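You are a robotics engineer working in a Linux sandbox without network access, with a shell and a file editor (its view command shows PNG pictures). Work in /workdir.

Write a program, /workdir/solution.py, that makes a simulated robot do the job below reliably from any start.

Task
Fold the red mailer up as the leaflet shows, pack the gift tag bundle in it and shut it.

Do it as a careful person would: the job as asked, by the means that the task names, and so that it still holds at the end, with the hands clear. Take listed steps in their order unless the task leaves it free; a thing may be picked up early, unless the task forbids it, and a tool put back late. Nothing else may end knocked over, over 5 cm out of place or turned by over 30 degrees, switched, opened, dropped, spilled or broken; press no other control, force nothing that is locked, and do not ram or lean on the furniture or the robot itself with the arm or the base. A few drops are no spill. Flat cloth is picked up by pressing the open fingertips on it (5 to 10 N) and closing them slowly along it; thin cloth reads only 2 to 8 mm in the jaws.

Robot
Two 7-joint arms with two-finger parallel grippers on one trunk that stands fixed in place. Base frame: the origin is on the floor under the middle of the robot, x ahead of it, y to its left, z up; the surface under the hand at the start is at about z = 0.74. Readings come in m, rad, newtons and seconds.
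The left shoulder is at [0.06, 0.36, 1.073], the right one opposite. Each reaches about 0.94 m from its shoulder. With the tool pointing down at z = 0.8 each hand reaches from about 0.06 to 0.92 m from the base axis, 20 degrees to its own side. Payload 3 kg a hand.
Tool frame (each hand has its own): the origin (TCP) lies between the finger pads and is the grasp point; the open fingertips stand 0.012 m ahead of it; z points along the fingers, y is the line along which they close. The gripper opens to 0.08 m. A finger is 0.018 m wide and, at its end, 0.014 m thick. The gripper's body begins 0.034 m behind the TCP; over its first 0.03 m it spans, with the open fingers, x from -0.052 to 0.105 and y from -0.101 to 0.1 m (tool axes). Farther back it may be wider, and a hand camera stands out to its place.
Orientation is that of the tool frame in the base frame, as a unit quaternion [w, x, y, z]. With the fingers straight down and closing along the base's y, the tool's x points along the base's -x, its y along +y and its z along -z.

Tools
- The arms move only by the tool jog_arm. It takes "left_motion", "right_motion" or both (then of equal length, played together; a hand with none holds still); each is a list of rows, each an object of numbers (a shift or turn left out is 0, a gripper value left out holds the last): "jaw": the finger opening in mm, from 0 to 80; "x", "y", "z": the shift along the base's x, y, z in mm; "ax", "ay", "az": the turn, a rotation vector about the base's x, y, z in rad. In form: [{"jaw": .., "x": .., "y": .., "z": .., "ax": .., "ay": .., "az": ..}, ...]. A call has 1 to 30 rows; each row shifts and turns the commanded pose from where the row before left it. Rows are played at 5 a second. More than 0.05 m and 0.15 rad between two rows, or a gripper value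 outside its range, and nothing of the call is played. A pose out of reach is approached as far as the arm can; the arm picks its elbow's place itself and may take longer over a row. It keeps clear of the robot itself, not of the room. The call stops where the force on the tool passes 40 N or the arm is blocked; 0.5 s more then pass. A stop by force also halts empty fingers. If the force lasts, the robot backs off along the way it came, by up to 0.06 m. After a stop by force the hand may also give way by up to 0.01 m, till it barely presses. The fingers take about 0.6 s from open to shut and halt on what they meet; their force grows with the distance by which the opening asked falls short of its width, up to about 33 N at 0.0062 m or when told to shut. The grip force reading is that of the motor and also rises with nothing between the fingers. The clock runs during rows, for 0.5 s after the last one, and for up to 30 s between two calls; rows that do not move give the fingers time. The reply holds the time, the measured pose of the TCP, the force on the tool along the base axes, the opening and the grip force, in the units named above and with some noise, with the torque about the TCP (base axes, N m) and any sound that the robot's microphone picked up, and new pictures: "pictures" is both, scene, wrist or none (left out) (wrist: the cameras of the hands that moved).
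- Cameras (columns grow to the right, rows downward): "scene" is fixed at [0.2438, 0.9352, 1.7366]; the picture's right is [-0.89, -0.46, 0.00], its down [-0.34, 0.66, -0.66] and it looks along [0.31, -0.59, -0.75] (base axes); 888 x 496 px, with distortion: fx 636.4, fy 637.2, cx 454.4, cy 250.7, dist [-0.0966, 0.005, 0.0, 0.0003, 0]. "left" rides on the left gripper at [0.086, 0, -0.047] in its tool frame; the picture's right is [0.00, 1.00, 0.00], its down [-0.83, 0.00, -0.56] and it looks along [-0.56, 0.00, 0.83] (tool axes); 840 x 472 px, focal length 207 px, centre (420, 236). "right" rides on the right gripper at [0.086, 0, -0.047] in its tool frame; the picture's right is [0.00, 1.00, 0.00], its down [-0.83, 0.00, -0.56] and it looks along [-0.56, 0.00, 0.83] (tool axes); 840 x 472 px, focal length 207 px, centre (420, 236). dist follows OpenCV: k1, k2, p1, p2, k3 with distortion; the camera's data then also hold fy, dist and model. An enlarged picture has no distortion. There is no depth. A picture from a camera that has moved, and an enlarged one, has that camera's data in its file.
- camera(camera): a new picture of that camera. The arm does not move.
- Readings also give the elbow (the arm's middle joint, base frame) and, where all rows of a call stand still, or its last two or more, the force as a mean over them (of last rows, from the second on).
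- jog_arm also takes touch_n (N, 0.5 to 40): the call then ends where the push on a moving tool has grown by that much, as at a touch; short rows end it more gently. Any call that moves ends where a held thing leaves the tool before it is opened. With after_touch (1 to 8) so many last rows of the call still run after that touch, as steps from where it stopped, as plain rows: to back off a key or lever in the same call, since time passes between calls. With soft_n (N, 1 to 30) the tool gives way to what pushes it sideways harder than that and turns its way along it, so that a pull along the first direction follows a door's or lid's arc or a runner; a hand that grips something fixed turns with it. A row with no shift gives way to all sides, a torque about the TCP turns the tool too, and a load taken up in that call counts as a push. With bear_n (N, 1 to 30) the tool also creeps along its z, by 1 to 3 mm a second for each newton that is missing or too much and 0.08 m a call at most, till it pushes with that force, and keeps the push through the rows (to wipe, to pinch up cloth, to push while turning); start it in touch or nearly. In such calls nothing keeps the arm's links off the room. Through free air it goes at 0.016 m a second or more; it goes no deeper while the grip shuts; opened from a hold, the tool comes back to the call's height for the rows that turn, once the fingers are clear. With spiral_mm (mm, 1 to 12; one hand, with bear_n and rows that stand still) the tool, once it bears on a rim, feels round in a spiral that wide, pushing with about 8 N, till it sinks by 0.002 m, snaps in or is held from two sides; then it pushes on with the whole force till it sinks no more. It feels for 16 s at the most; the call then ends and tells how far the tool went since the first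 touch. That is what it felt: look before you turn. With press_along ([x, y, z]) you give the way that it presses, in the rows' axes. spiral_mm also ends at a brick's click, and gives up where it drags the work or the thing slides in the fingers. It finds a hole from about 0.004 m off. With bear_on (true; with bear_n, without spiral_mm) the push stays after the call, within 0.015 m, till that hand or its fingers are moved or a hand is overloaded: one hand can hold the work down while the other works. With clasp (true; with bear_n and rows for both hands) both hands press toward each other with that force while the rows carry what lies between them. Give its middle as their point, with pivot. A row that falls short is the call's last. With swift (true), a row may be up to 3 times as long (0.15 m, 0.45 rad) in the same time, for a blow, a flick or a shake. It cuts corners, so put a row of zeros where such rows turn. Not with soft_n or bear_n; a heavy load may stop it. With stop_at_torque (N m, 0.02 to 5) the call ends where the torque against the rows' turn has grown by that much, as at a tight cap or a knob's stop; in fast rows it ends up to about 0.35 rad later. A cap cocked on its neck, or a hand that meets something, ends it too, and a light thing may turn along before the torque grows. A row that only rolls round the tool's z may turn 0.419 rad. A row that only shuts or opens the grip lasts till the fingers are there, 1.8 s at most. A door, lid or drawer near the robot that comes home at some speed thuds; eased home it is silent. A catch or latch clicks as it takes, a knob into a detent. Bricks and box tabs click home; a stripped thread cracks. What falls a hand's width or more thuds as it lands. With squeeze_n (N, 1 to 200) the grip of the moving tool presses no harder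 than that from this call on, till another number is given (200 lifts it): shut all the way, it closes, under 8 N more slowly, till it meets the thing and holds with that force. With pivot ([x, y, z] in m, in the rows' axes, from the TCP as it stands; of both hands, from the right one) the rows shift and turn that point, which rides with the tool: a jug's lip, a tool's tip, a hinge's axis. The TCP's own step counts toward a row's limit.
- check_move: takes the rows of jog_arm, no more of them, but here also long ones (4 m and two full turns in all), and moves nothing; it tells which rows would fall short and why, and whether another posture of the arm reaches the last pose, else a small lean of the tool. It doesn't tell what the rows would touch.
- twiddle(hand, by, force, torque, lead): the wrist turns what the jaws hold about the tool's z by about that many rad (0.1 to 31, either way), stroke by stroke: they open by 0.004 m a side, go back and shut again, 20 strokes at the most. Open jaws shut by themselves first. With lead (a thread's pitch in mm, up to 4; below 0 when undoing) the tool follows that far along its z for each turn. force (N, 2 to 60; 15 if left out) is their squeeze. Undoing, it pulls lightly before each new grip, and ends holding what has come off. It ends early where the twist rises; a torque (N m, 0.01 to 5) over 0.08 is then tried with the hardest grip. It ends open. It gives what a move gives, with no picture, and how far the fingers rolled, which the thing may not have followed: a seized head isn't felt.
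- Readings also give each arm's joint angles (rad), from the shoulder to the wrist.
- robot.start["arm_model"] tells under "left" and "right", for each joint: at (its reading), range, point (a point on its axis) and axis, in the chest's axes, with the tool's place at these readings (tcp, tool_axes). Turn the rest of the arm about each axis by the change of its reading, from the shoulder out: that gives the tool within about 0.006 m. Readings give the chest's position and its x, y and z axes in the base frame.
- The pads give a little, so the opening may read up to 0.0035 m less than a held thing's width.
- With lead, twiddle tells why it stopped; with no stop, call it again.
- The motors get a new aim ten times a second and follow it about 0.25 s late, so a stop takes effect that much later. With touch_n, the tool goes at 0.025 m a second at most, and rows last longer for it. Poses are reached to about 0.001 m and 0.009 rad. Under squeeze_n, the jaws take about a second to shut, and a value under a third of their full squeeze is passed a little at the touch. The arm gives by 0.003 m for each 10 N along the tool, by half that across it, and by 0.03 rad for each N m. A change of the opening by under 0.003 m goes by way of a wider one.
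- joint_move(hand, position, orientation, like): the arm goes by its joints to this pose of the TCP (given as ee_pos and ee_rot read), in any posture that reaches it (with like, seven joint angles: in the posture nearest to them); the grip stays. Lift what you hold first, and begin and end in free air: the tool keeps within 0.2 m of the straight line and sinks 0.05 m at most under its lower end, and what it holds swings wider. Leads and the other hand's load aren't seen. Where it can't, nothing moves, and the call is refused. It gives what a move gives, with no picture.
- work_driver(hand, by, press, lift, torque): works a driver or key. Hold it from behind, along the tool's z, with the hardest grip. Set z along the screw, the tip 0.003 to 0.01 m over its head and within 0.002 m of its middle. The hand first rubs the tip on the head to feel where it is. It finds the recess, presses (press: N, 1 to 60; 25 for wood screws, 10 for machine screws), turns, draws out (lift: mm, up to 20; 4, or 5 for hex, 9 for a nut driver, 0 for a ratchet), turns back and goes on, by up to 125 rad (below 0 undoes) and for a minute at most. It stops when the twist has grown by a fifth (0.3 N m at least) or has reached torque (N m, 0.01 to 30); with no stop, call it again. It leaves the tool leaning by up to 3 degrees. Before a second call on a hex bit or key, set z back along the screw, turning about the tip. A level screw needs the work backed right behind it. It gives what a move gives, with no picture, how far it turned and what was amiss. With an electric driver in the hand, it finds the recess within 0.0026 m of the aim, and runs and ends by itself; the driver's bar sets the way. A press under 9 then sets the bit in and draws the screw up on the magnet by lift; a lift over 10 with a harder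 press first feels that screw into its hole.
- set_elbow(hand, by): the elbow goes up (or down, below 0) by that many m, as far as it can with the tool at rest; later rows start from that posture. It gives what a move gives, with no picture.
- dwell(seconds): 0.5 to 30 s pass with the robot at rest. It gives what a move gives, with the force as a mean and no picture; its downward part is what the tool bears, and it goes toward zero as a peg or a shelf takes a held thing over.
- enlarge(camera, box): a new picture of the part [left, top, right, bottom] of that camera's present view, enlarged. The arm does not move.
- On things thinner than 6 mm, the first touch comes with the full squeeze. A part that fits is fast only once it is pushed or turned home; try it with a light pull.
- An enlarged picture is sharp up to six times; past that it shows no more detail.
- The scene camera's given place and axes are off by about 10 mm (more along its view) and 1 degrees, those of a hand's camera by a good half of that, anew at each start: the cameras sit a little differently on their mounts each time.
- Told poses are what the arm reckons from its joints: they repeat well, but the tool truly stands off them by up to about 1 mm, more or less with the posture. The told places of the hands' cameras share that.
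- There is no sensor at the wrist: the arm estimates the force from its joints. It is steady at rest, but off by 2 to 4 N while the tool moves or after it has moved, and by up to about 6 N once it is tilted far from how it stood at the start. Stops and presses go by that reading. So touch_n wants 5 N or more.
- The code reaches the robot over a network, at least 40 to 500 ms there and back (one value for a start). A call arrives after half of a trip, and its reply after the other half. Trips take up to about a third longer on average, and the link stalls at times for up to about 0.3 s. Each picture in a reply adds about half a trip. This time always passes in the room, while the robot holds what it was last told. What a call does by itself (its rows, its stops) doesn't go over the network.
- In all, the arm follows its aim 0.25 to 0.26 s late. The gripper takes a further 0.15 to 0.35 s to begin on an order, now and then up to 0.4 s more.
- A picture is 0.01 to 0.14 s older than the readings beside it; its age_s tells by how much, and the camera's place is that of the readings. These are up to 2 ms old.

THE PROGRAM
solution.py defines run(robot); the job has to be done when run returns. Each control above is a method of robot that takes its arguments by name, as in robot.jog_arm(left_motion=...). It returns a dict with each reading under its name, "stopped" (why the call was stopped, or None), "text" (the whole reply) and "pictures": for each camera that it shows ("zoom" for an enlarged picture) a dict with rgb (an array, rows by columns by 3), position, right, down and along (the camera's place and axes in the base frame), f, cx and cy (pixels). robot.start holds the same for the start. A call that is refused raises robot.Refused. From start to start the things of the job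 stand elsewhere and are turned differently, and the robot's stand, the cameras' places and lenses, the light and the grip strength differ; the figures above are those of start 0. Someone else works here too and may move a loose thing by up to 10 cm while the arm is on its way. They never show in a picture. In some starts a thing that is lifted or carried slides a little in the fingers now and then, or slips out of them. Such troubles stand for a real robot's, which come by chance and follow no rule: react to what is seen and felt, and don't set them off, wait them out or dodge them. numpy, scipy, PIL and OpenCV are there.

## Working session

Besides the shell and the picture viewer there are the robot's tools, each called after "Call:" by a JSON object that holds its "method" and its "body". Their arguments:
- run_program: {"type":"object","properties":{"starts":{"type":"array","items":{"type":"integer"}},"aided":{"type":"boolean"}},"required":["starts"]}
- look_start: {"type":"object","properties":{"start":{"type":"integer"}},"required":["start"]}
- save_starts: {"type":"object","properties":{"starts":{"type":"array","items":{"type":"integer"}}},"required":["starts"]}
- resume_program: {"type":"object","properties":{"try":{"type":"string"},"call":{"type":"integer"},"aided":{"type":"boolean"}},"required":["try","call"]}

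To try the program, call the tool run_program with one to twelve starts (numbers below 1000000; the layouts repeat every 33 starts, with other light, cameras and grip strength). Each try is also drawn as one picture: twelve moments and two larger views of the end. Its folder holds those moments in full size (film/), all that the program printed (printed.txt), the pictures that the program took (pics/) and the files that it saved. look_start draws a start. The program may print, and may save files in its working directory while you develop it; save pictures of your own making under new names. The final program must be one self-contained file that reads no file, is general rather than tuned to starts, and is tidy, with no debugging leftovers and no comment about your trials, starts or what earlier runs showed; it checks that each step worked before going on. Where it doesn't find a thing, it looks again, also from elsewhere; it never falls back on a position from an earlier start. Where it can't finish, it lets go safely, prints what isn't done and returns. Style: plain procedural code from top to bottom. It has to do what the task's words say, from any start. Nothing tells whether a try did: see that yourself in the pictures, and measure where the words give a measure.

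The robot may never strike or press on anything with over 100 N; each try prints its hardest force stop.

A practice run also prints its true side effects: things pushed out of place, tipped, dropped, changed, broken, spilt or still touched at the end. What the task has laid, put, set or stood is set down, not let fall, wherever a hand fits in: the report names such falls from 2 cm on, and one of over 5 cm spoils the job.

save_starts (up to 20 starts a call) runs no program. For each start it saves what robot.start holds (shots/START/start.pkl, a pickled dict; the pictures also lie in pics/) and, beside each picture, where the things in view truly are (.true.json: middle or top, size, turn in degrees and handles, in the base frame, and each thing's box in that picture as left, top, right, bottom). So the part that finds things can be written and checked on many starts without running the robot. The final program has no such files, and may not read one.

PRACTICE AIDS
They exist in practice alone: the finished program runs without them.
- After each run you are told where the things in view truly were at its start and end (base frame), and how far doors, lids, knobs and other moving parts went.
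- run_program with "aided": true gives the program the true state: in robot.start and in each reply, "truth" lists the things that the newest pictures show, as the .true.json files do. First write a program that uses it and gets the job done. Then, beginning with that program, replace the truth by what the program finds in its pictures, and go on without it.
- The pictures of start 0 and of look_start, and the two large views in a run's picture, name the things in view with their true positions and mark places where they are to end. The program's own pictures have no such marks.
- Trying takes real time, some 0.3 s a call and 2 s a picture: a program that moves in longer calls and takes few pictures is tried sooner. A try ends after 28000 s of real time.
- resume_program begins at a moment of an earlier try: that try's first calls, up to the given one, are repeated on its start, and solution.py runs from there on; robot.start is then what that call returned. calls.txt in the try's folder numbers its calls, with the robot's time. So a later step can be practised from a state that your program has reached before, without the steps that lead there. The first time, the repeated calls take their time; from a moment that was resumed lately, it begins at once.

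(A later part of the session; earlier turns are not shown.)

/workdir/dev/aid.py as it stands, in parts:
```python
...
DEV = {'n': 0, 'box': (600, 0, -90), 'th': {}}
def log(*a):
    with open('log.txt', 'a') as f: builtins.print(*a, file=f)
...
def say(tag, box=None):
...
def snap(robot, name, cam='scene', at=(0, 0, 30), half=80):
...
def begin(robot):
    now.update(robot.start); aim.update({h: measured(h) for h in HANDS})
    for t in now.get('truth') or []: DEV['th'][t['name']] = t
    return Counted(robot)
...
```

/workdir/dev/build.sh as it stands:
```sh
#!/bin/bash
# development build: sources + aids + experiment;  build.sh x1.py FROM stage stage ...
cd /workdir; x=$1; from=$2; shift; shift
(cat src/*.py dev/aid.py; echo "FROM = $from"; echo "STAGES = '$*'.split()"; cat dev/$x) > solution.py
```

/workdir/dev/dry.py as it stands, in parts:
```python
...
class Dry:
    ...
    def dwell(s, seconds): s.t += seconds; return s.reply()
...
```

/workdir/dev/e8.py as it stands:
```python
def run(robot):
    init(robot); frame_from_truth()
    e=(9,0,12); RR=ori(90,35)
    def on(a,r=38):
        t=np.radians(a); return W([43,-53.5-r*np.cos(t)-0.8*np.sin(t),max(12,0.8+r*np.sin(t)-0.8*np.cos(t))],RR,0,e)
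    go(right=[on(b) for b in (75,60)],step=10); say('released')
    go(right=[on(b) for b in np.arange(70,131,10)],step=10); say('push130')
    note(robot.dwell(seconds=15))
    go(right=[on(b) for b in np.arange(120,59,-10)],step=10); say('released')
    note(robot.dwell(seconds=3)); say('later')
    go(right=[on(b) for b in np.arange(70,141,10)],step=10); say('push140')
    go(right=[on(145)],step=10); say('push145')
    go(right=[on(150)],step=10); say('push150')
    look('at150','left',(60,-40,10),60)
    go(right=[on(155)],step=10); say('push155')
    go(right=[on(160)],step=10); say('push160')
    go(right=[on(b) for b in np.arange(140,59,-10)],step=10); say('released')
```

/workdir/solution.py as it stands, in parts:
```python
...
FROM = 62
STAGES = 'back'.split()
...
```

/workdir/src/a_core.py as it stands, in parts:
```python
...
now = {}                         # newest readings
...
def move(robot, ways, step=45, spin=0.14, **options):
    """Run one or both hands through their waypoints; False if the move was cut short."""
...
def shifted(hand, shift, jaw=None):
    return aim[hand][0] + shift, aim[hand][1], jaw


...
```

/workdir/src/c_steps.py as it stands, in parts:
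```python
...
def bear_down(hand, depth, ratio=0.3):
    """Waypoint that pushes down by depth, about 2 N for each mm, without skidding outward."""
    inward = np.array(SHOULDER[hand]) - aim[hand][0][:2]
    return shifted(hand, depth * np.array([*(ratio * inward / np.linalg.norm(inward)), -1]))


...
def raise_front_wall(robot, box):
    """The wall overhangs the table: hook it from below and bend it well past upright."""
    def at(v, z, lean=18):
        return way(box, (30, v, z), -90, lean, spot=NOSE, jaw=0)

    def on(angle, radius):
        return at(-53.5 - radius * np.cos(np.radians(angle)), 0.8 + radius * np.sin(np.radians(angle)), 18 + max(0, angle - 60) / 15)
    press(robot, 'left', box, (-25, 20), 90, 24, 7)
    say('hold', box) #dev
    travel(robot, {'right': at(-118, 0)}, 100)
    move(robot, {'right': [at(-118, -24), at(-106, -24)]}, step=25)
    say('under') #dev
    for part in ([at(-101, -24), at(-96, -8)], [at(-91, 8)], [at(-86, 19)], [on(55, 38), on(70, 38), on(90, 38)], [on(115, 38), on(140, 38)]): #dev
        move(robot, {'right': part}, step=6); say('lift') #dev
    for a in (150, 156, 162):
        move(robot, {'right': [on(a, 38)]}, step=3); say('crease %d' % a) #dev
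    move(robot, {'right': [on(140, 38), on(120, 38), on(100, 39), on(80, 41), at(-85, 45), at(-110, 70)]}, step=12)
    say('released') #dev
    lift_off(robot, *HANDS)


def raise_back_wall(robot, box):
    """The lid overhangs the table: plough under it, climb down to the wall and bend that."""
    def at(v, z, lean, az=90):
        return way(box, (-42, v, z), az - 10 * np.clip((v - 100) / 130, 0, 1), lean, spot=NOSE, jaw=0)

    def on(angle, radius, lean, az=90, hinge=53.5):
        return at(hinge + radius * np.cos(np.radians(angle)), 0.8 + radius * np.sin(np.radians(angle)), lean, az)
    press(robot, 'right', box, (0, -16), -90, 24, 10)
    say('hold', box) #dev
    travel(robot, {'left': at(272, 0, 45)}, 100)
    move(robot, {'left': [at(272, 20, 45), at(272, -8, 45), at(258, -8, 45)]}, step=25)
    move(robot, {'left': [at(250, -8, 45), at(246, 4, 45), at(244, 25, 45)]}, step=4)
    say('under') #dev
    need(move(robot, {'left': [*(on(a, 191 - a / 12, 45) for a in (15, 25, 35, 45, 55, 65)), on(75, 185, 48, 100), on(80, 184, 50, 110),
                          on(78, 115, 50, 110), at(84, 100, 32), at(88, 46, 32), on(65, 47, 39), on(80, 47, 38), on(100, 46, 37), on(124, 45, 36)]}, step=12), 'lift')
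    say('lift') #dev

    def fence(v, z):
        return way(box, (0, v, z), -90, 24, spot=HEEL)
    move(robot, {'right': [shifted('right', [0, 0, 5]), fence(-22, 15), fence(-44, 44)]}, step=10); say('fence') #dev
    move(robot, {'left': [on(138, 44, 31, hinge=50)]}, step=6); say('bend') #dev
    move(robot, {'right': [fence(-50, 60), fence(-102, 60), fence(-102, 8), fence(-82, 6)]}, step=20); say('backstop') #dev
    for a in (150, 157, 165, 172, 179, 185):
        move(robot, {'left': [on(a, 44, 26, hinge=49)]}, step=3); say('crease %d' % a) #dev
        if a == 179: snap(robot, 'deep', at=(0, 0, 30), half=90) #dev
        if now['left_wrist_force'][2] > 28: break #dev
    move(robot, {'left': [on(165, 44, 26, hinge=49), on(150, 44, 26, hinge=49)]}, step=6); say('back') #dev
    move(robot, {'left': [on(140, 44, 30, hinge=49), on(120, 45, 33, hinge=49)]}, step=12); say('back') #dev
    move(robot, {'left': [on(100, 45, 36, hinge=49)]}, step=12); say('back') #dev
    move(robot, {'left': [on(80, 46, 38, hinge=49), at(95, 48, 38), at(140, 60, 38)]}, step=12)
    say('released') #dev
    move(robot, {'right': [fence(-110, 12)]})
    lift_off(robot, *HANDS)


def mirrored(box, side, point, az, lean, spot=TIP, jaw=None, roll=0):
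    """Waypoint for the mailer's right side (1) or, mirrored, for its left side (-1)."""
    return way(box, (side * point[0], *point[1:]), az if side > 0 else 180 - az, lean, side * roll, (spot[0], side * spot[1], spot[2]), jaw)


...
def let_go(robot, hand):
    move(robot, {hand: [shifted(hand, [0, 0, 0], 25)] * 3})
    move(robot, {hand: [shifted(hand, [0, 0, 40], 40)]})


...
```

```bash
cd /workdir; d=$(ls -d runs/*|tail -1); cat $d/log.txt|cut -c1-210
```

```text
true box [496.6 171.2 24.9] 
hold #67 t=104 R[0.8 -6.5 5.5] f[-1 2 18] | fwa=79 lfe=-7 rfe=-7 [0.3 -0.3 1.0] y0 t0
under #70 t=112 L[-41.5 250.9 19.1] f[2 0 -1] w0.0 R[0.7 -6.6 5.5] f[1 0 18] | bwa=6 fwa=79 l=5 lfe=-7 rfe=-7 [0.3 -0.3 1.0] y0 t0
lift #72 t=122 L[-42.1 37.7 33.7] f[-0 10 4] w0.0 R[0.8 -6.8 5.4] f[-1 0 19] | bwa=122 fwa=79 l=-18 lfe=-7 rfe=-7 [0.3 -0.3 1.0] y0 t0
fence #73 t=124 L[-42.5 35.8 33.0] f[-0 5 3] w0.0 R[-0.2 -34.9 47.9] f[-2 -1 -1] | bwa=122 fwa=79 l=-9 lfe=-7 rfe=-7 tf=1 [-0.6 -2.2 1.0] y0 t0
bend #74 t=126 L[-41.9 25.5 27.8] f[1 5 5] w0.0 R[-0.2 -34.9 47.8] f[-2 -2 -2] | bwa=134 fwa=79 l=-29 lfe=-7 rfe=-7 tf=1 [-0.0 -5.7 1.0] y1 t0
backstop #75 t=128 L[-42.1 25.3 26.0] f[-0 2 2] w0.0 R[0.1 -72.7 10.1] f[-1 -1 0] | bwa=137 fwa=79 l=-11 lfe=-7 rfe=-7 [-0.0 -5.7 1.0] y1 t0
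crease 150 #76 t=130 L[-41.8 20.5 21.5] f[-0 8 10] w0.0 R[-0.1 -72.9 10.2] f[-0 -2 -0] | bwa=145 fwa=79 l=-17 lbe=-6 lfe=-7 rfe=-7 [0.5 -7.1 1.0] y1 t0
crease 157 #77 t=131 L[-41.7 18.3 18.9] f[-1 8 16] w0.0 R[-0.2 -72.6 10.1] f[-0 -3 -0] | bwa=150 fwa=81 l=-24 lbe=-14 lfe=-7 rfe=-7 tf=-1 [0.5 -7.1 1.0] y1 t0
crease 165 #78 t=132 L[-41.5 17.0 16.3] f[-3 9 28] w0.0 R[-0.2 -72.6 10.0] f[1 -2 -1] | bwa=153 fwa=81 l=-29 lbe=-25 lfe=-7 rfe=-7 tf=-1 [0.5 -7.1 1.0] y1 t0
STOPPED stopped in row 2 (left hand): the force on the tool passed i
crease 172 #79 t=133 L[-41.7 17.2 16.9] f[-1 4 12] R[-0.2 -72.9 9.7] f[-2 -1 -1] | bwa=152 fwa=83 l=-28 lbe=-30 lfe=-7 rfe=-7 tf=-1 [0.1 -8.0 1.0] y1 t0
STOPPED stopped in row 6 (left hand): the force on the tool passed i
crease 179 #80 t=135 L[-41.5 16.2 16.2] f[-2 5 9] R[0.0 -74.1 9.2] f[-1 -2 -1] | bwa=154 fwa=81 l=-29 lbe=-32 lfe=-7 rfe=-7 tf=-1 [0.1 -8.0 1.0] y1 t0
STOPPED stopped in row 6 (left hand): the force on the tool passed i
crease 185 #83 t=137 L[-41.5 16.0 16.5] f[-1 5 8] R[-0.1 -73.9 9.5] f[0 -2 -2] | bwa=153 fwa=82 l=-28 lbe=-34 lfe=-7 rfe=-7 tf=-1 [-0.4 -8.9 1.0] y1 t0
back #84 t=139 L[-41.3 17.6 17.8] f[-0 -1 6] R[-0.2 -73.5 9.6] f[-1 -2 -1] | bwa=151 fwa=83 l=-25 lbe=-32 lfe=-7 rfe=-7 tf=-1 [-0.4 -8.9 1.0] y1 t0
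back #85 t=140 L[-42.1 33.3 32.5] f[1 4 -1] R[-0.1 -73.6 9.4] f[-1 -2 -1] | bwa=119 fwa=82 l=-12 lbe=-15 lfe=-7 rbe=-15 rfe=-7 tf=-1 [-0.4 -8.9 1.0] y0 t0
back #86 t=141 L[-41.0 47.5 37.6] f[2 1 2] R[-0.0 -73.7 9.3] f[-1 -1 -0] | bwa=100 fwa=80 l=-12 lbe=-15 lfe=-7 rbe=-15 rfe=-7 tf=-1 [0.1 -8.0 1.0] y0 t0
released #87 t=144 L[-41.9 146.7 52.2] f[1 1 1] R[-0.0 -73.5 9.4] f[-1 -0 -1] | bwa=88 fwa=79 l=-12 lbe=-15 lfe=-7 rbe=-15 rfe=-7 tf=-1 [0.1 -8.0 1.0] y0 t0
true box [500.0 163.6 25.2] off [3.4 -7.6 0.3]
pinched #95 t=157 L[134.6 285.8 229.8] f[-0 2 -1] R[35.2 -54.3 24.5] f[1 -1 -1] w1.8 | bwa=84 fwa=90 l=-12 lbe=-15 lfe=-7 rbe=-15 rfe=-7 [-0.3 -0.5 1.0] y-0 t0
carried #96 t=162 L[-409.5 -139.8 229.8] f[-1 -0 -1] R[34.9 -53.7 25.6] f[1 0 -1] w1.8 | bwa=84 fwa=89 l=-12 lbe=-15 lfe=-7 rbe=-15 rfe=-7 [0.0 0.0 2.0] y0 t1
true box [640.0 70.9 -90.0] off [0.0 0.9 0.0]
end #103 t=170 R[390.3 -140.2 229.5] f[-0 0 -2] | lfe=-7 rfe=-7 [-0.1 0.0 1.0] y0 t0
```

```bash
cd /workdir; python - <<'E'
import re
s=open('src/c_steps.py').read()
s=s.replace("""    for a in (150, 157, 165, 172, 179, 185):
        move(robot, {'left': [on(a, 44, 26, hinge=49)]}, step=3); say('crease %d' % a) #dev
        if a == 179: snap(robot, 'deep', at=(0, 0, 30), half=90) #dev
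        if now['left_wrist_force'][2] > 28: break #dev
    move(robot, {'left': [on(165, 44, 26, hinge=49), on(150, 44, 26, hinge=49)]}, step=6); say('back') #dev
""","""    for a in (150, 158):
        move(robot, {'left': [on(a, 44, 26, hinge=49)]}, step=3); say('crease %d' % a) #dev
    for _ in range(3): #dev
        now.update(robot.dwell(seconds=5)); say('dwell') #dev
""")
open('src/c_steps.py','w').write(s)
s=open('dev/x1.py').read()
s=s.replace("""        raise_back_wall(robot, box)
""","""        raise_back_wall(robot, box)
        if 'watch' in STAGES:
            for _ in range(4):
                now.update(robot.dwell(seconds=4)); now.update(robot.camera(camera='scene')); say('watch')
            return
""")
open('dev/x1.py','w').write(s)
E
dev/build.sh x1.py 62 back watch
```

```text
(no output)
```

Call:
{"method": "resume_program", "body": {"try": "022_start15", "call": 62, "aided": true}}

```text
start 15: the program ran to its end; ended at 175 s after 31 calls; force stops 0; side effects: none; picture: runs/035_start15/film.png
truly, at the start (base frame, m): red mailer middle [0.595, 0.052, 0.741], turned -17.0 degrees; gift tag bundle middle [0.664, -0.204, 0.751], turned 82.0 degrees; red mailer inside top [0.596, 0.056, 0.742], turned -17.0 degrees; red mailer lid middle [0.64, 0.201, 0.741], turned to -0.0 degrees (shut 90.0, open 0.0); red mailer back wall middle [0.618, 0.127, 0.741], turned to -0.0 degrees (shut 90.0, open 0.0); red mailer left lid wing middle [0.549, 0.231, 0.741], turned to 0.0 degrees (shut 90.0, open 0.0); red mailer left back ear middle [0.515, 0.156, 0.741], turned to 0.0 degrees (shut 90.0, open 0.0); red mailer tuck flap middle [0.662, 0.272, 0.741], turned to -0.0 degrees (shut 90.0, open 0.0); red mailer right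 lid wing middle [0.733, 0.175, 0.741], turned to 0.0 degrees (shut 90.0, open 0.0); red mailer right back ear middle [0.719, 0.094, 0.741], turned to 0.0 degrees (shut 90.0, open 0.0); red mailer left outer wall middle [0.489, 0.084, 0.741], turned to -0.0 degrees (shut 90.0, open 0.0); red mailer left wall top middle [0.463, 0.092, 0.741], turned to 0.0 degrees (shut 90.0, open 0.0); red mailer left inner wall middle [0.437, 0.1, 0.741], turned to 0.0 degrees (shut 90.0, open 0.0); red mailer right outer wall middle [0.701, 0.02, 0.741], turned to -0.0 degrees (shut 90.0, open 0.0); red mailer front wall middle [0.572, -0.023, 0.741], turned to 0.0 degrees (shut 90.0, open 0.0); red mailer right wall top middle [0.727, 0.012, 0.741], turned to 0.0 degrees (shut 90.0, open 0.0)
truly, at the end (base frame, m): red mailer middle [0.5, 0.165, 0.741], turned 26.0 degrees; gift tag bundle middle [0.664, -0.204, 0.751], turned 82.0 degrees; red mailer inside top [0.498, 0.169, 0.742], turned 26.0 degrees; red mailer tuck flap middle [0.465, 0.238, 0.915], turned to -1.0 degrees (shut 90.0, open 0.0); red mailer lid middle [0.472, 0.224, 0.842], turned to -12.3 degrees (shut 90.0, open 0.0); red mailer left lid wing middle [0.385, 0.183, 0.844], turned to 0.3 degrees (shut 90.0, open 0.0); red mailer front wall middle [0.525, 0.113, 0.765], turned to 79.0 degrees (shut 90.0, open 0.0); red mailer left front ear middle [0.43, 0.065, 0.763], turned to -7.3 degrees (shut 90.0, open 0.0); red mailer back wall middle [0.477, 0.214, 0.766], turned to 90.0 degrees (shut 90.0, open 0.0); red mailer right front ear middle [0.622, 0.156, 0.763], turned to -7.3 degrees (shut 90.0, open 0.0); red mailer right lid wing middle [0.558, 0.265, 0.844], turned to 0.1 degrees (shut 90.0, open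 0.0); red mailer left back ear middle [0.379, 0.174, 0.764], turned to -15.2 degrees (shut 90.0, open 0.0); red mailer left outer wall middle [0.4, 0.118, 0.741], turned to 0.0 degrees (shut 90.0, open 0.0); red mailer right outer wall middle [0.6, 0.213, 0.741], turned to 0.0 degrees (shut 90.0, open 0.0); red mailer right back ear middle [0.57, 0.265, 0.764], turned to -15.2 degrees (shut 90.0, open 0.0); red mailer left wall top middle [0.375, 0.106, 0.741], turned to -0.0 degrees (shut 90.0, open 0.0)
truly, parts that move: red mailer lid turns from 90 (shut) to 0 (open) degrees: -0 at the start, -29.3 to 9.7 on the way, -12.3 at the end; red mailer back wall turns from 90 (shut) to 0 (open) degrees: -0 at the start, -0 to 153.4 on the way, 90 at the end; red mailer left lid wing turns from 90 (shut) to 0 (open) degrees: 0 at the start, 0 to 0.4 on the way, 0.3 at the end; red mailer left back ear turns from 90 (shut) to 0 (open) degrees: 0 at the start, -31.1 to 0.9 on the way, -15.2 at the end; red mailer tuck flap turns from 90 (shut) to 0 (open) degrees: -0 at the start, -1 to 1.3 on the way, -1 at the end; red mailer right lid wing turns from 90 (shut) to 0 (open) degrees: 0 at the start, 0 to 0.1 on the way, 0.1 at the end; red mailer right back ear turns from 90 (shut) to 0 (open) degrees: 0 at the start, -15.2 to 0.2 on the way, -15.2 at the end; red mailer left outer wall turns from 90 (shut) to 0 (open) degrees: -0 at the start, -0.1 to 0.2 on the way, 0 at the end
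```

```bash
cd /workdir; d=$(ls -d runs/*|tail -1); cat $d/log.txt|cut -c1-210|tail -n +8
```

```text
crease 150 #76 t=130 L[-41.8 20.5 21.5] f[-0 8 10] w0.0 R[-0.1 -72.9 10.2] f[-0 -2 -0] | bwa=145 fwa=79 l=-17 lbe=-6 lfe=-7 rfe=-7 [0.5 -7.1 1.0] y1 t0
crease 158 #77 t=131 L[-41.6 18.0 18.3] f[-1 8 17] w0.0 R[-0.3 -72.6 9.9] f[-0 -3 -1] | bwa=150 fwa=82 l=-25 lbe=-16 lfe=-7 rfe=-7 tf=-1 [0.5 -7.1 1.0] y1 t0
dwell #78 t=136 L[-41.5 17.0 16.6] f[-1 5 14] w0.0 R[-0.2 -72.6 10.0] f[-0 -2 -1] | bwa=153 fwa=82 l=-28 lbe=-29 lfe=-7 rfe=-7 tf=-1 [0.5 -7.1 1.0] y1 t0
dwell #79 t=142 L[-41.6 16.9 16.5] f[-1 4 14] w0.0 R[-0.1 -72.8 10.0] f[-0 -2 -1] | bwa=153 fwa=82 l=-29 lbe=-30 lfe=-7 rfe=-7 tf=-1 [0.5 -7.1 1.0] y1 t0
dwell #80 t=148 L[-41.6 16.9 16.5] f[-1 4 14] w0.0 R[-0.1 -72.8 10.0] f[-1 -1 -1] | bwa=153 fwa=82 l=-29 lbe=-31 lfe=-7 rfe=-7 tf=-1 [0.5 -7.1 1.0] y1 t0
back #81 t=149 L[-42.4 33.8 34.3] f[3 2 -0] w0.0 R[-0.2 -72.5 10.0] f[-0 -1 -1] | bwa=118 fwa=82 l=-13 lbe=-15 lfe=-7 rbe=-15 rfe=-7 tf=-1 [0.5 -7.1 1.0] y1 t0
back #82 t=150 L[-42.9 48.1 39.8] f[1 0 -1] w0.0 R[-0.2 -72.5 10.0] f[-1 -0 -1] | bwa=101 fwa=80 l=-12 lbe=-15 lfe=-7 rfe=-7 tf=-1 [0.5 -7.1 1.0] y1 t0
released #83 t=153 L[-42.8 147.0 54.4] f[1 1 1] w0.0 R[-0.1 -72.5 9.9] f[-1 0 -0] | bwa=90 fwa=79 l=-12 lbe=-15 lfe=-7 rbe=-15 rfe=-7 tf=-1 [0.5 -7.1 1.0] y1 t0
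watch #87 t=160 L[-42.2 147.3 140.2] f[-1 2 -2] w0.0 R[-0.4 -100.6 139.4] f[0 -2 0] | bwa=90 fwa=79 l=-12 lbe=-15 lfe=-7 rbe=-15 rfe=-7 tf=-1 [0.5 -7.1 1.0] y1 t0
watch #89 t=165 L[-42.2 147.3 140.2] f[-0 2 -1] w0.0 R[-0.4 -100.6 139.4] f[1 -2 -1] | bwa=90 fwa=79 l=-12 lbe=-15 lfe=-7 rbe=-15 rfe=-7 tf=-1 [0.5 -7.1 1.0] y1 t0
watch #91 t=170 L[-42.2 147.3 140.2] f[-0 2 -1] w0.0 R[-0.4 -100.6 139.4] f[-0 -2 -1] | bwa=90 fwa=79 l=-12 lbe=-15 lfe=-7 rbe=-15 rfe=-7 tf=-1 [0.5 -7.1 1.0] y1 t0
watch #93 t=175 L[-42.2 147.3 140.2] f[-0 2 -1] w0.0 R[-0.4 -100.6 139.4] f[-1 -2 -1] | bwa=90 fwa=79 l=-12 lbe=-15 lfe=-7 rbe=-15 rfe=-7 tf=-1 [0.5 -7.1 1.0] y1 t0
```

```bash
cd /workdir; python - <<'E'
import re
s=open('src/c_steps.py').read()
s=s.replace("""    for _ in range(3): #dev
        now.update(robot.dwell(seconds=5)); say('dwell') #dev
""","""    robot.dwell(seconds=15)
""")
s=s.replace("""        move(robot, {'right': [on(a, 38)]}, step=3); say('crease %d' % a) #dev
""","""        move(robot, {'right': [on(a, 38)]}, step=3); say('crease %d' % a) #dev
    now.update(robot.dwell(seconds=13)); say('dwell') #dev
""")
open('src/c_steps.py','w').write(s)
E
dev/build.sh x1.py 62 back ears side1
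```

```text
(no output)
```

Call:
{"method": "resume_program", "body": {"try": "022_start15", "call": 62, "aided": true}}

```text
start 15: the program ran to its end; ended at 286 s after 95 calls; force stops 0; side effects: none; picture: runs/036_start15/film.png
truly, at the start (base frame, m): red mailer middle [0.595, 0.052, 0.741], turned -17.0 degrees; gift tag bundle middle [0.664, -0.204, 0.751], turned 82.0 degrees; red mailer inside top [0.596, 0.056, 0.742], turned -17.0 degrees; red mailer lid middle [0.64, 0.201, 0.741], turned to -0.0 degrees (shut 90.0, open 0.0); red mailer back wall middle [0.618, 0.127, 0.741], turned to -0.0 degrees (shut 90.0, open 0.0); red mailer left lid wing middle [0.549, 0.231, 0.741], turned to 0.0 degrees (shut 90.0, open 0.0); red mailer left back ear middle [0.515, 0.156, 0.741], turned to 0.0 degrees (shut 90.0, open 0.0); red mailer tuck flap middle [0.662, 0.272, 0.741], turned to -0.0 degrees (shut 90.0, open 0.0); red mailer right lid wing middle [0.733, 0.175, 0.741], turned to 0.0 degrees (shut 90.0, open 0.0); red mailer right back ear middle [0.719, 0.094, 0.741], turned to 0.0 degrees (shut 90.0, open 0.0); red mailer left outer wall middle [0.489, 0.084, 0.741], turned to -0.0 degrees (shut 90.0, open 0.0); red mailer left wall top middle [0.463, 0.092, 0.741], turned to 0.0 degrees (shut 90.0, open 0.0); red mailer left inner wall middle [0.437, 0.1, 0.741], turned to 0.0 degrees (shut 90.0, open 0.0); red mailer right outer wall middle [0.701, 0.02, 0.741], turned to -0.0 degrees (shut 90.0, open 0.0); red mailer front wall middle [0.572, -0.023, 0.741], turned to 0.0 degrees (shut 90.0, open 0.0); red mailer right wall top middle [0.727, 0.012, 0.741], turned to 0.0 degrees (shut 90.0, open 0.0)
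truly, at the end (base frame, m): red mailer middle [0.639, 0.071, 0.741], turned -90.0 degrees; gift tag bundle middle [0.664, -0.204, 0.751], turned 82.0 degrees; red mailer inside top [0.643, 0.071, 0.742], turned -90.0 degrees; red mailer left inner wall middle [0.639, 0.169, 0.798], turned to 57.4 degrees (shut 90.0, open 0.0); red mailer left wall top middle [0.639, 0.189, 0.782], turned to 38.6 degrees (shut 90.0, open 0.0); red mailer left front ear middle [0.604, 0.158, 0.768], turned to 81.8 degrees (shut 90.0, open 0.0); red mailer left outer wall middle [0.639, 0.173, 0.76], turned to 50.5 degrees (shut 90.0, open 0.0); red mailer left back ear middle [0.673, 0.158, 0.767], turned to 80.8 degrees (shut 90.0, open 0.0); red mailer left lid wing middle [0.717, 0.167, 0.842], turned to 0.1 degrees (shut 90.0, open 0.0); red mailer front wall middle [0.581, 0.071, 0.765], turned to 79.4 degrees (shut 90.0, open 0.0); red mailer lid middle [0.717, 0.072, 0.84], turned to -11.2 degrees (shut 90.0, open 0.0); red mailer back wall middle [0.696, 0.071, 0.766], turned to 82.1 degrees (shut 90.0, open 0.0); red mailer tuck flap middle [0.741, 0.071, 0.91], turned to -0.9 degrees (shut 90.0, open 0.0); red mailer right front ear middle [0.604, -0.015, 0.768], turned to 82.2 degrees (shut 90.0, open 0.0); red mailer right back ear middle [0.674, -0.017, 0.767], turned to 77.0 degrees (shut 90.0, open 0.0); red mailer right lid wing middle [0.718, -0.024, 0.842], turned to -0.1 degrees (shut 90.0, open 0.0)
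truly, parts that move: red mailer lid turns from 90 (shut) to 0 (open) degrees: -0 at the start, -30.3 to 7.2 on the way, -11.2 at the end; red mailer back wall turns from 90 (shut) to 0 (open) degrees: -0 at the start, -0 to 153.2 on the way, 82.1 at the end; red mailer left lid wing turns from 90 (shut) to 0 (open) degrees: 0 at the start, 0 to 0.4 on the way, 0.1 at the end; red mailer left back ear turns from 90 (shut) to 0 (open) degrees: 0 at the start, -30.3 to 149.7 on the way, 80.8 at the end; red mailer tuck flap turns from 90 (shut) to 0 (open) degrees: -0 at the start, -1 to 1.3 on the way, -0.9 at the end; red mailer right lid wing turns from 90 (shut) to 0 (open) degrees: 0 at the start, -0.1 to 0.1 on the way, -0.1 at the end; red mailer right back ear turns from 90 (shut) to 0 (open) degrees: 0 at the start, -14.8 to 152.3 on the way, 77 at the end; red mailer left outer wall turns from 90 (shut) to 0 (open) degrees: -0 at the start, -0.1 to 90.5 on the way, 50.5 at the end
```

```bash
cd /workdir; d=$(ls -d runs/*|tail -1); cat $d/log.txt|cut -c1-210|tail -n +12
```

```text
released #81 t=152 L[-42.3 146.4 54.2] f[1 -1 1] w0.0 R[0.2 -72.8 10.1] f[-0 -0 -1] | bwa=90 fwa=79 l=-12 lbe=-15 lfe=-7 rbe=-15 rfe=-7 tf=-1 [0.5 -7.1 1.0] y1 t0
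true box [499.8 165.0 25.5] off [3.2 -6.2 0.6]
pinched #89 t=165 L[135.6 284.0 229.8] f[1 1 1] R[35.2 -53.1 25.4] f[1 -2 -0] w1.8 | bwa=85 fwa=90 l=-12 lbe=-15 lfe=-7 rbe=-15 rfe=-7 [0.6 0.8 1.0] y-1 t0
carried #90 t=170 L[-409.7 -140.4 229.8] f[-2 -1 2] R[33.9 -53.7 26.5] f[0 1 -0] w1.8 | bwa=85 fwa=90 l=-12 lbe=-15 lfe=-7 rbe=-15 rfe=-7 [-1.0 0.0 1.0] y0 t0
true box [640.0 70.9 -90.0] off [0.0 0.9 0.0]
end #97 t=178 L[-408.9 -140.5 229.8] f[-1 -3 1] | lfe=-7 rfe=-7 [-0.1 0.0 1.0] y0 t0
pinched #100 t=184 L[-51.6 -54.2 26.6] f[-2 -0 0] w1.8 | bwa=83 fwa=90 l=-12 lbe=-15 lfe=-7 rbe=-15 rfe=-7 [0.9 -1.0 1.0] y0 t0
front ear #103 t=193 L[-51.5 -54.3 26.6] f[-4 1 1] w1.8 R[56.9 -82.6 26.2] f[0 0 -1] | bwa=83 fwa=90 lbe=-15 lfe=-7 rbe=-15 rfe=162 [0.9 -1.0 1.0] y0 t0
  off #104 t=197 L[-51.6 -54.1 26.6] f[-2 0 1] w1.8 R[152.4 124.4 27.3] f[2 1 -2] | bwa=81 fwa=90 lbe=-15 lfe=-7 rbe=-15 rfe=82 [0.9 -1.0 1.0] y0 t0
back ear #105 t=201 L[-51.7 -54.2 26.6] f[-2 0 2] w1.8 R[102.7 37.6 27.1] f[1 -1 0] | bwa=86 fwa=90 lbe=-15 lfe=-7 rbe=152 rfe=82 [0.9 -1.0 1.0] y0 t0
  off #106 t=203 L[-51.8 -54.6 26.4] f[-0 1 0] w1.8 R[200.1 23.1 70.8] f[1 -0 -3] | bwa=83 fwa=90 lbe=-15 lfe=-7 rbe=77 rfe=82 [-0.1 -1.0 1.0] y0 t0
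true box [639.0 70.9 -90.0] off [-1.0 0.0 0.0]
end #113 t=211 | lfe=-7 rfe=82 [-0.1 0.0 1.0] y0 t0
pinched #116 t=218 R[52.4 -52.8 26.9] f[2 0 -1] w1.8 | bwa=82 fwa=90 l=-11 lbe=-15 lfe=-7 rbe=77 rfe=82 [0.9 1.0 1.0] y0 t0
front ear #119 t=226 L[-58.4 -81.1 26.1] f[-1 2 1] R[52.4 -52.9 26.9] f[2 -1 0] w1.8 | bwa=82 fwa=90 lbe=-15 lfe=161 rbe=77 rfe=82 [0.9 -0.0 1.0] y0 t0
  off #120 t=230 L[-152.3 125.1 27.2] f[-1 1 -1] R[52.4 -52.9 27.0] f[1 -1 -1] w1.8 | bwa=82 fwa=90 lbe=-15 lfe=82 rbe=77 rfe=82 [0.9 -0.0 1.0] y0 t0
back ear #121 t=235 L[-103.1 39.0 26.9] f[-2 -2 2] R[52.4 -52.9 26.9] f[1 -1 2] w1.8 | bwa=84 fwa=90 lbe=150 lfe=82 rbe=77 rfe=82 [0.9 1.0 1.0] y0 t0
  off #122 t=237 L[-201.4 22.8 70.2] f[-1 -1 -0] R[52.9 -52.8 27.0] f[2 0 0] w1.8 | bwa=82 fwa=90 lbe=76 lfe=82 rbe=77 rfe=82 [0.9 1.0 1.0] y0 t0
rock 62 #125 t=244 L[-289.7 -4.9 110.4] f[-1 0 -0] w0.0 R[-44.3 -52.4 133.8] f[3 0 8] w1.8 | bwa=79 fwa=89 l=-11 lfe=88 lowa=61 rbe=77 rfe=82 [-46.1 2.0 76.0] y-1 t61
rock 2 #126 t=247 L[-289.5 -4.7 110.6] f[-0 -0 0] w0.0 R[52.1 -53.0 31.2] f[2 0 -2] w1.8 | bwa=80 fwa=88 l=-11 lbe=76 lfe=82 lowa=25 rbe=77 rfe=82 [-1.1 0.0 3.0] y0 t2
regrip #128 t=250 L[-289.6 -4.8 110.4] f[-1 -0 1] w0.0 R[52.9 -53.1 26.7] f[2 -0 -0] w1.8 | bwa=80 fwa=90 l=-11 lbe=76 lfe=82 lowa=20 rbe=77 rfe=82 [-0.1 1.0 1.0] y0 t0
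under #130 t=252 L[-194.5 -4.8 18.5] f[-2 0 2] w0.0 R[53.0 -53.1 26.6] f[0 -0 4] w1.8 | bwa=80 fwa=90 lbe=76 lfe=82 lowa=20 lwat=1 rbe=77 rfe=82 [-0.1 1.0 1.0] y0 t0
  side #131 t=253 L[-180.3 -3.7 22.1] f[-6 0 1] w0.0 R[54.2 -53.2 26.5] f[3 -0 5] w1.8 | bwa=80 fwa=89 lbe=76 lfe=82 lowa=22 lwat=1 rbe=77 rfe=82 [0.9 1.0 1.0] y0 t0
  side #132 t=255 L[-168.7 -3.4 40.0] f[-4 -0 1] w0.0 R[54.5 -53.3 26.5] f[4 -1 5] w1.8 | bwa=80 fwa=89 lbe=76 lfe=83 liwa=7 lowa=27 lwat=8 rbe=77 rfe=82 [0.9 1.0 1.0] y0 t0
  side #133 t=256 L[-153.6 -4.4 57.8] f[-3 2 0] w0.0 R[54.5 -53.1 26.5] f[3 -0 5] w1.8 | bwa=80 fwa=90 lbe=76 lfe=87 liwa=7 lowa=41 lwat=7 rbe=77 rfe=82 [0.9 1.0 1.0] y0 t0
  side #134 t=258 L[-138.4 -4.8 71.4] f[-1 -0 -2] w0.0 R[54.3 -53.0 26.5] f[3 -2 6] w1.8 | bwa=78 fwa=90 lbe=80 lfe=87 liwa=4 lowa=55 lwat=5 rbe=77 rfe=82 [0.9 1.0 1.0] y0 t0
  side #135 t=259 L[-124.1 4.6 79.7] f[-2 0 1] R[54.2 -53.0 26.5] f[3 -0 6] w1.8 | bwa=78 fwa=90 lbe=84 lfe=88 liwa=4 lowa=70 lwat=5 rbe=77 rfe=82 [0.9 1.0 1.0] y0 t0
  side #136 t=260 L[-110.1 16.5 80.9] f[-3 -1 1] R[54.2 -52.9 26.5] f[2 1 5] w1.8 | bwa=78 fwa=90 lbe=88 lfe=89 liwa=4 lowa=86 lwat=4 rbe=77 rfe=82 [0.9 1.0 1.0] y0 t0
  side #137 t=261 L[-100.1 12.7 78.0] f[-3 0 1] R[54.2 -52.9 26.5] f[1 -0 6] w1.8 | bwa=78 fwa=90 lbe=91 lfe=90 liwa=11 lowa=90 lwat=12 rbe=77 rfe=82 [0.9 1.0 1.0] y0 t0
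  side #138 t=263 L[-91.8 5.6 70.9] f[-4 -2 1] R[54.2 -52.8 26.5] f[2 0 5] w1.8 | bwa=78 fwa=90 lbe=92 lfe=90 liwa=12 lowa=90 lwat=41 rbe=77 rfe=82 [0.9 1.0 1.0] y0 t0
  side #139 t=264 L[-84.9 -4.3 62.4] f[-2 -1 2] R[54.0 -52.8 26.7] f[2 -0 4] w1.8 | bwa=79 fwa=90 lbe=94 lfe=90 liwa=12 lowa=90 lwat=67 rbe=77 rfe=82 [0.9 1.0 1.0] y0 t0
  side #140 t=266 L[-80.7 -11.9 55.1] f[-4 -1 2] R[53.9 -52.8 26.6] f[3 -1 5] w1.8 | bwa=80 fwa=90 lbe=98 lfe=90 liwa=14 lowa=90 lwat=74 rbe=77 rfe=82 [0.9 1.0 1.0] y0 t0
  side #141 t=267 L[-78.5 -11.3 44.1] f[-1 -1 5] R[53.9 -52.8 26.6] f[4 -2 5] w1.8 | bwa=80 fwa=90 lbe=97 lfe=90 liwa=45 lowa=90 lwat=68 rbe=77 rfe=82 [0.9 1.0 1.0] y0 t0
  side #142 t=268 L[-78.1 -11.5 35.8] f[-2 -1 3] R[53.9 -52.8 26.6] f[4 -1 4] w1.8 | bwa=80 fwa=90 lbe=95 lfe=90 liwa=58 lowa=90 lwat=68 rbe=77 rfe=82 [0.9 1.0 1.0] y0 t0
  hem #145 t=270 L[-72.3 -12.3 33.2] f[-2 -1 2] R[53.8 -52.8 26.6] f[3 1 4] w1.8 | bwa=81 fwa=90 lbe=89 lfe=89 liwa=60 lowa=88 lwat=71 rbe=77 rfe=82 [0.9 1.0 1.0] y0 t0
  hem #146 t=271 L[-77.2 -11.6 27.9] f[1 -1 5] R[53.7 -52.8 26.6] f[2 0 6] w1.8 | bwa=81 fwa=90 lbe=89 lfe=89 liwa=79 lowa=88 lwat=70 rbe=77 rfe=82 [0.9 1.0 1.0] y0 t0
  hem #147 t=272 L[-82.6 -11.4 24.1] f[1 -0 2] R[53.5 -52.8 26.5] f[2 -2 6] w1.8 | bwa=81 fwa=90 lbe=89 lfe=89 liwa=100 lowa=89 lwat=70 rbe=77 rfe=82 [-0.1 1.0 1.0] y0 t0
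  hem #148 t=274 L[-83.7 -11.9 23.2] f[1 -0 2] w5.9 R[53.3 -52.8 26.5] f[2 -1 5] w1.8 | bwa=82 fwa=90 lbe=90 lfe=90 liwa=110 lowa=90 lwat=71 rbe=77 rfe=82 [-0.1 1.0 1.0] y0 t0
  open #149 t=275 L[-83.7 -11.9 22.4] f[-1 -1 1] R[53.3 -52.8 26.5] f[2 -0 6] w1.8 | bwa=82 fwa=90 lbe=89 lfe=89 liwa=95 lowa=89 lwat=63 rbe=77 rfe=82 [-0.1 1.0 1.0] y0 t0
  up #150 t=276 L[-84.3 -11.8 88.7] f[-1 -0 -2] R[53.3 -52.8 26.5] f[1 -0 6] w1.8 | fwa=90 l=-11 lbe=81 lfe=87 liwa=57 lowa=51 lwat=39 rbe=77 rfe=82 [-0.1 1.0 1.0] y0 t0
true box [639.3 71.0 -89.9] off [0.3 0.1 0.1]
end #157 t=285 L[-84.1 -11.8 88.7] f[-0 -1 2] | bwa=82 fwa=79 l=-11 lbe=81 lfe=82 liwa=57 lowa=50 lwat=39 rbe=77 rfe=82 [0.0 -0.3 1.0] y-0 t0
```

```bash
cd /workdir; cat > dev/x2.py <<'E'
def run(robot):
    robot = begin(robot); DEV['calls'] = FROM
    box = (639.0, 70.9, -90); DEV['box'] = box; side = -1; hand = 'left'
    def at(z, jaw, lean=0, u=83.0): return mirrored(box, side, (u, -12, z), -90, lean, jaw=jaw)
    def go(w, **k): return move(robot, {hand: w}, **k) or move(robot, {hand: w}, **k)
    say('start')
    go([at(14, 12)], step=4); say('z14')
    go([at(8, 12)], step=3); say('z8')
    for k in range(6):
        go([bear_down(hand, 2.5)], step=3); say('down')
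        if now[hand + '_wrist_force'][2] > 27: break
    go([shifted(hand, [0, 0, 0], 7)] * 3); say('j7')
    go([shifted(hand, [0, 0, 0], 0)] * 3); say('shut')
    snap(robot, 'press', cam='left', at=(-83, 0, 30), half=150)
    go([shifted(hand, [0, 0, 0], 20)] * 3); say('open')
    go([at(30, 30), at(80, 30)]); say('up')
    snap(robot, 'up', at=(-60, 0, 30), half=60)
E
dev/build.sh x2.py 147
```

```text
(no output)
```

Call:
{"method": "resume_program", "body": {"try": "036_start15", "call": 147, "aided": true}}

```text
start 15: the program ran to its end; ended at 288 s after 15 calls; force stops 0; side effects: tag mailer front is still touched; picture: runs/037_start15/film.png
truly, at the start (base frame, m): red mailer middle [0.595, 0.052, 0.741], turned -17.0 degrees; gift tag bundle middle [0.664, -0.204, 0.751], turned 82.0 degrees; red mailer inside top [0.596, 0.056, 0.742], turned -17.0 degrees; red mailer lid middle [0.64, 0.201, 0.741], turned to -0.0 degrees (shut 90.0, open 0.0); red mailer back wall middle [0.618, 0.127, 0.741], turned to -0.0 degrees (shut 90.0, open 0.0); red mailer left lid wing middle [0.549, 0.231, 0.741], turned to 0.0 degrees (shut 90.0, open 0.0); red mailer left back ear middle [0.515, 0.156, 0.741], turned to 0.0 degrees (shut 90.0, open 0.0); red mailer tuck flap middle [0.662, 0.272, 0.741], turned to -0.0 degrees (shut 90.0, open 0.0); red mailer right lid wing middle [0.733, 0.175, 0.741], turned to 0.0 degrees (shut 90.0, open 0.0); red mailer right back ear middle [0.719, 0.094, 0.741], turned to 0.0 degrees (shut 90.0, open 0.0); red mailer left outer wall middle [0.489, 0.084, 0.741], turned to -0.0 degrees (shut 90.0, open 0.0); red mailer left wall top middle [0.463, 0.092, 0.741], turned to 0.0 degrees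 (shut 90.0, open 0.0); red mailer left inner wall middle [0.437, 0.1, 0.741], turned to 0.0 degrees (shut 90.0, open 0.0); red mailer right outer wall middle [0.701, 0.02, 0.741], turned to -0.0 degrees (shut 90.0, open 0.0); red mailer front wall middle [0.572, -0.023, 0.741], turned to 0.0 degrees (shut 90.0, open 0.0); red mailer right wall top middle [0.727, 0.012, 0.741], turned to 0.0 degrees (shut 90.0, open 0.0)
truly, at the end (base frame, m): red mailer middle [0.64, 0.071, 0.741], turned -90.0 degrees; gift tag bundle middle [0.664, -0.204, 0.751], turned 82.0 degrees; red mailer inside top [0.644, 0.071, 0.742], turned -90.0 degrees; red mailer right front ear middle [0.609, -0.016, 0.764], turned to 82.2 degrees (shut 90.0, open 0.0); red mailer left wall top middle [0.639, 0.155, 0.792], turned to 77.8 degrees (shut 90.0, open 0.0); red mailer front wall middle [0.586, 0.071, 0.766], turned to 89.8 degrees (shut 90.0, open 0.0); red mailer left inner wall middle [0.639, 0.152, 0.768], turned to 101.2 degrees (shut 90.0, open 0.0); red mailer left outer wall middle [0.639, 0.157, 0.766], turned to 89.5 degrees (shut 90.0, open 0.0); red mailer left front ear middle [0.609, 0.155, 0.764], turned to 89.5 degrees (shut 90.0, open 0.0); red mailer left back ear middle [0.673, 0.155, 0.767], turned to 89.4 degrees (shut 90.0, open 0.0); red mailer right outer wall middle [0.64, -0.04, 0.741], turned to 0.2 degrees (shut 90.0, open 0.0); red mailer left lid wing middle [0.715, 0.167, 0.842], turned to 0.1 degrees (shut 90.0, open 0.0); red mailer right back ear middle [0.674, -0.017, 0.767], turned to 77.0 degrees (shut 90.0, open 0.0); red mailer right wall top middle [0.64, -0.067, 0.741], turned to 0.2 degrees (shut 90.0, open 0.0); red mailer lid middle [0.715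, 0.071, 0.841], turned to -11.2 degrees (shut 90.0, open 0.0); red mailer right inner wall middle [0.64, -0.094, 0.741], turned to 0.1 degrees (shut 90.0, open 0.0)
truly, parts that move: red mailer lid turns from 90 (shut) to 0 (open) degrees: -0 at the start, -30.3 to 7.2 on the way, -11.2 at the end; red mailer back wall turns from 90 (shut) to 0 (open) degrees: -0 at the start, -0 to 153.2 on the way, 83.2 at the end; red mailer left lid wing turns from 90 (shut) to 0 (open) degrees: 0 at the start, 0 to 0.4 on the way, 0.1 at the end; red mailer left back ear turns from 90 (shut) to 0 (open) degrees: 0 at the start, -30.3 to 149.7 on the way, 89.4 at the end; red mailer tuck flap turns from 90 (shut) to 0 (open) degrees: -0 at the start, -1 to 1.3 on the way, -0.9 at the end; red mailer right lid wing turns from 90 (shut) to 0 (open) degrees: 0 at the start, -0.1 to 0.1 on the way, -0.1 at the end; red mailer right back ear turns from 90 (shut) to 0 (open) degrees: 0 at the start, -14.8 to 152.3 on the way, 77 at the end; red mailer left outer wall turns from 90 (shut) to 0 (open) degrees: -0 at the start, -0.1 to 90.5 on the way, 89.5 at the end
```

```bash
cd /workdir; d=$(ls -d runs/*|tail -1); cat $d/log.txt|cut -c1-210
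```

```text
start #147 t=272 L[-82.6 -11.5 24.3] f[1 -0 2] R[53.5 -52.8 26.3] f[2 -2 6] w1.8 | bwa=81 fwa=90 lbe=89 lfe=89 liwa=100 lowa=89 lwat=70 rbe=77 rfe=82 [-0.1 1.0 1.0] y0 t0
z14 #148 t=274 L[-82.3 -12.4 13.4] f[0 -0 -1] R[53.5 -52.8 26.3] f[2 -1 6] w1.8 | bwa=82 fwa=90 lbe=90 lfe=90 liwa=107 lowa=90 lwat=67 rbe=77 rfe=82 [-0.1 1.0 1.0] y0 t0
z8 #149 t=275 L[-82.9 -12.4 7.8] f[1 -1 1] R[53.5 -52.8 26.3] f[2 -1 6] w1.8 | bwa=82 fwa=90 lbe=90 lfe=90 liwa=109 lowa=90 lwat=66 rbe=77 rfe=82 [-0.1 1.0 1.0] y0 t0
down #150 t=276 L[-82.7 -12.3 7.6] f[1 -0 4] R[53.5 -52.8 26.3] f[2 -0 6] w1.8 | bwa=82 fwa=90 lbe=90 lfe=90 liwa=109 lowa=90 lwat=66 rbe=77 rfe=82 [-0.1 1.0 1.0] y0 t0
down #151 t=277 L[-82.6 -12.0 7.4] f[2 -1 8] R[53.5 -52.8 26.3] f[2 -0 5] w1.8 | bwa=82 fwa=90 lbe=90 lfe=90 liwa=107 lowa=90 lwat=68 rbe=77 rfe=82 [-0.1 1.0 1.0] y0 t0
down #152 t=278 L[-82.5 -12.0 6.7] f[1 -1 12] R[53.5 -52.9 26.3] f[2 1 4] w1.8 | bwa=82 fwa=90 lbe=90 lfe=90 liwa=101 lowa=89 lwat=73 rbe=77 rfe=82 [-0.1 1.0 1.0] y0 t0
down #153 t=278 L[-82.3 -12.0 6.4] f[2 -1 16] R[53.5 -52.9 26.2] f[2 1 4] w1.8 | bwa=83 fwa=90 lbe=90 lfe=89 liwa=99 lowa=89 lwat=76 rbe=77 rfe=82 [-0.1 1.0 1.0] y0 t0
down #154 t=279 L[-82.3 -12.0 6.4] f[2 -1 20] R[53.5 -52.9 26.2] f[1 1 4] w1.8 | bwa=83 fwa=90 lbe=90 lfe=89 liwa=99 lowa=89 lwat=76 rbe=77 rfe=82 [-0.1 1.0 1.0] y0 t0
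down #155 t=280 L[-82.3 -11.9 6.4] f[1 0 25] R[53.5 -52.9 26.2] f[1 1 4] w1.8 | bwa=83 fwa=90 lbe=90 lfe=89 liwa=99 lowa=89 lwat=76 rbe=77 rfe=82 [-0.1 1.0 1.0] y0 t0
j7 #156 t=282 L[-82.3 -11.8 6.4] f[-1 -1 25] w9.1 R[53.5 -53.0 26.2] f[1 1 4] w1.8 | bwa=83 fwa=90 lbe=90 lfe=90 liwa=101 lowa=90 lwat=75 rbe=77 rfe=82 [-0.1 1.0 1.0] y0 t0
shut #157 t=283 L[-84.0 -11.9 6.5] f[-2 0 25] w5.9 R[53.4 -53.1 26.3] f[1 -0 4] w1.8 | bwa=83 fwa=90 lbe=90 lfe=90 liwa=103 lowa=90 lwat=78 rbe=77 rfe=82 [-0.1 1.0 1.0] y0 t0
open #159 t=286 L[-84.0 -11.9 6.7] f[-1 -1 -0] R[53.3 -52.9 26.3] f[1 0 5] w1.8 | bwa=83 fwa=90 lbe=89 lfe=90 liwa=101 lowa=90 lwat=78 rbe=77 rfe=82 [-0.1 1.0 1.0] y0 t0
up #160 t=287 L[-83.7 -12.5 80.3] f[-2 -1 -1] R[53.3 -52.9 26.3] f[2 -1 5] w1.8 | fwa=90 l=-11 lbe=89 lfe=90 liwa=101 lowa=90 lwat=78 rbe=77 rfe=82 [-0.1 1.0 1.0] y0 t0
```

```bash
cd /workdir; cat > dev/x2.py <<'E'
def run(robot):
    robot = begin(robot); DEV['calls'] = FROM
    box = (639.0, 70.9, -90); DEV['box'] = box; side = -1; hand = 'left'; holder = 'right'
    def at(z, jaw, lean=0, u=84): return mirrored(box, side, (u, -12, z), -90, lean, jaw=jaw)
    def go(w, **k): return move(robot, {hand: w}, **k) or move(robot, {hand: w}, **k)
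    def lid(v, z, u=55): return mirrored(box, -side, (u, v, z), 0, 40, jaw=80)
    say('start')
    go([at(14, 12, u=83)], step=4); go([at(8, 12, u=83)], step=3); say('z8')
    go([bear_down(hand, 7)], step=3); say('down')
    go([shifted(hand, [0, 1, 0], 0)] + [shifted(hand, [0, 1, 0], 0)] * 2, squeeze_n=10); say('light')
    log(sorted(now.keys()))
    let_go(robot, holder); say('let go')
    move(robot, {holder: [lid(-40, 120, 90), lid(0, 225, 70), lid(105, 225), lid(105, 172)]}); say('over')
    for v in (60, 40, 20, 5):
        move(robot, {holder: [lid(v, 172)]}, step=15); say('pull')
    for k in range(3):
        go([bear_down(hand, 3)], step=3); say('down'); log('     ', now.get('sound'), now.get('sounds'))
    go([shifted(hand, [0, 0, 0], 0)] * 3, squeeze_n=200); say('shut')
    log(now['text'])
    move(robot, {holder: [lid(60, 172), lid(60, 230)]}); say('off')
    go([shifted(hand, [0, 0, 0], 20)] * 3); say('open')
    go([at(30, 30), at(80, 30)]); say('up')
    snap(robot, 'up', at=(-60, 0, 30), half=60); say('end')
E
dev/build.sh x2.py 147
```

```text
(no output)
```

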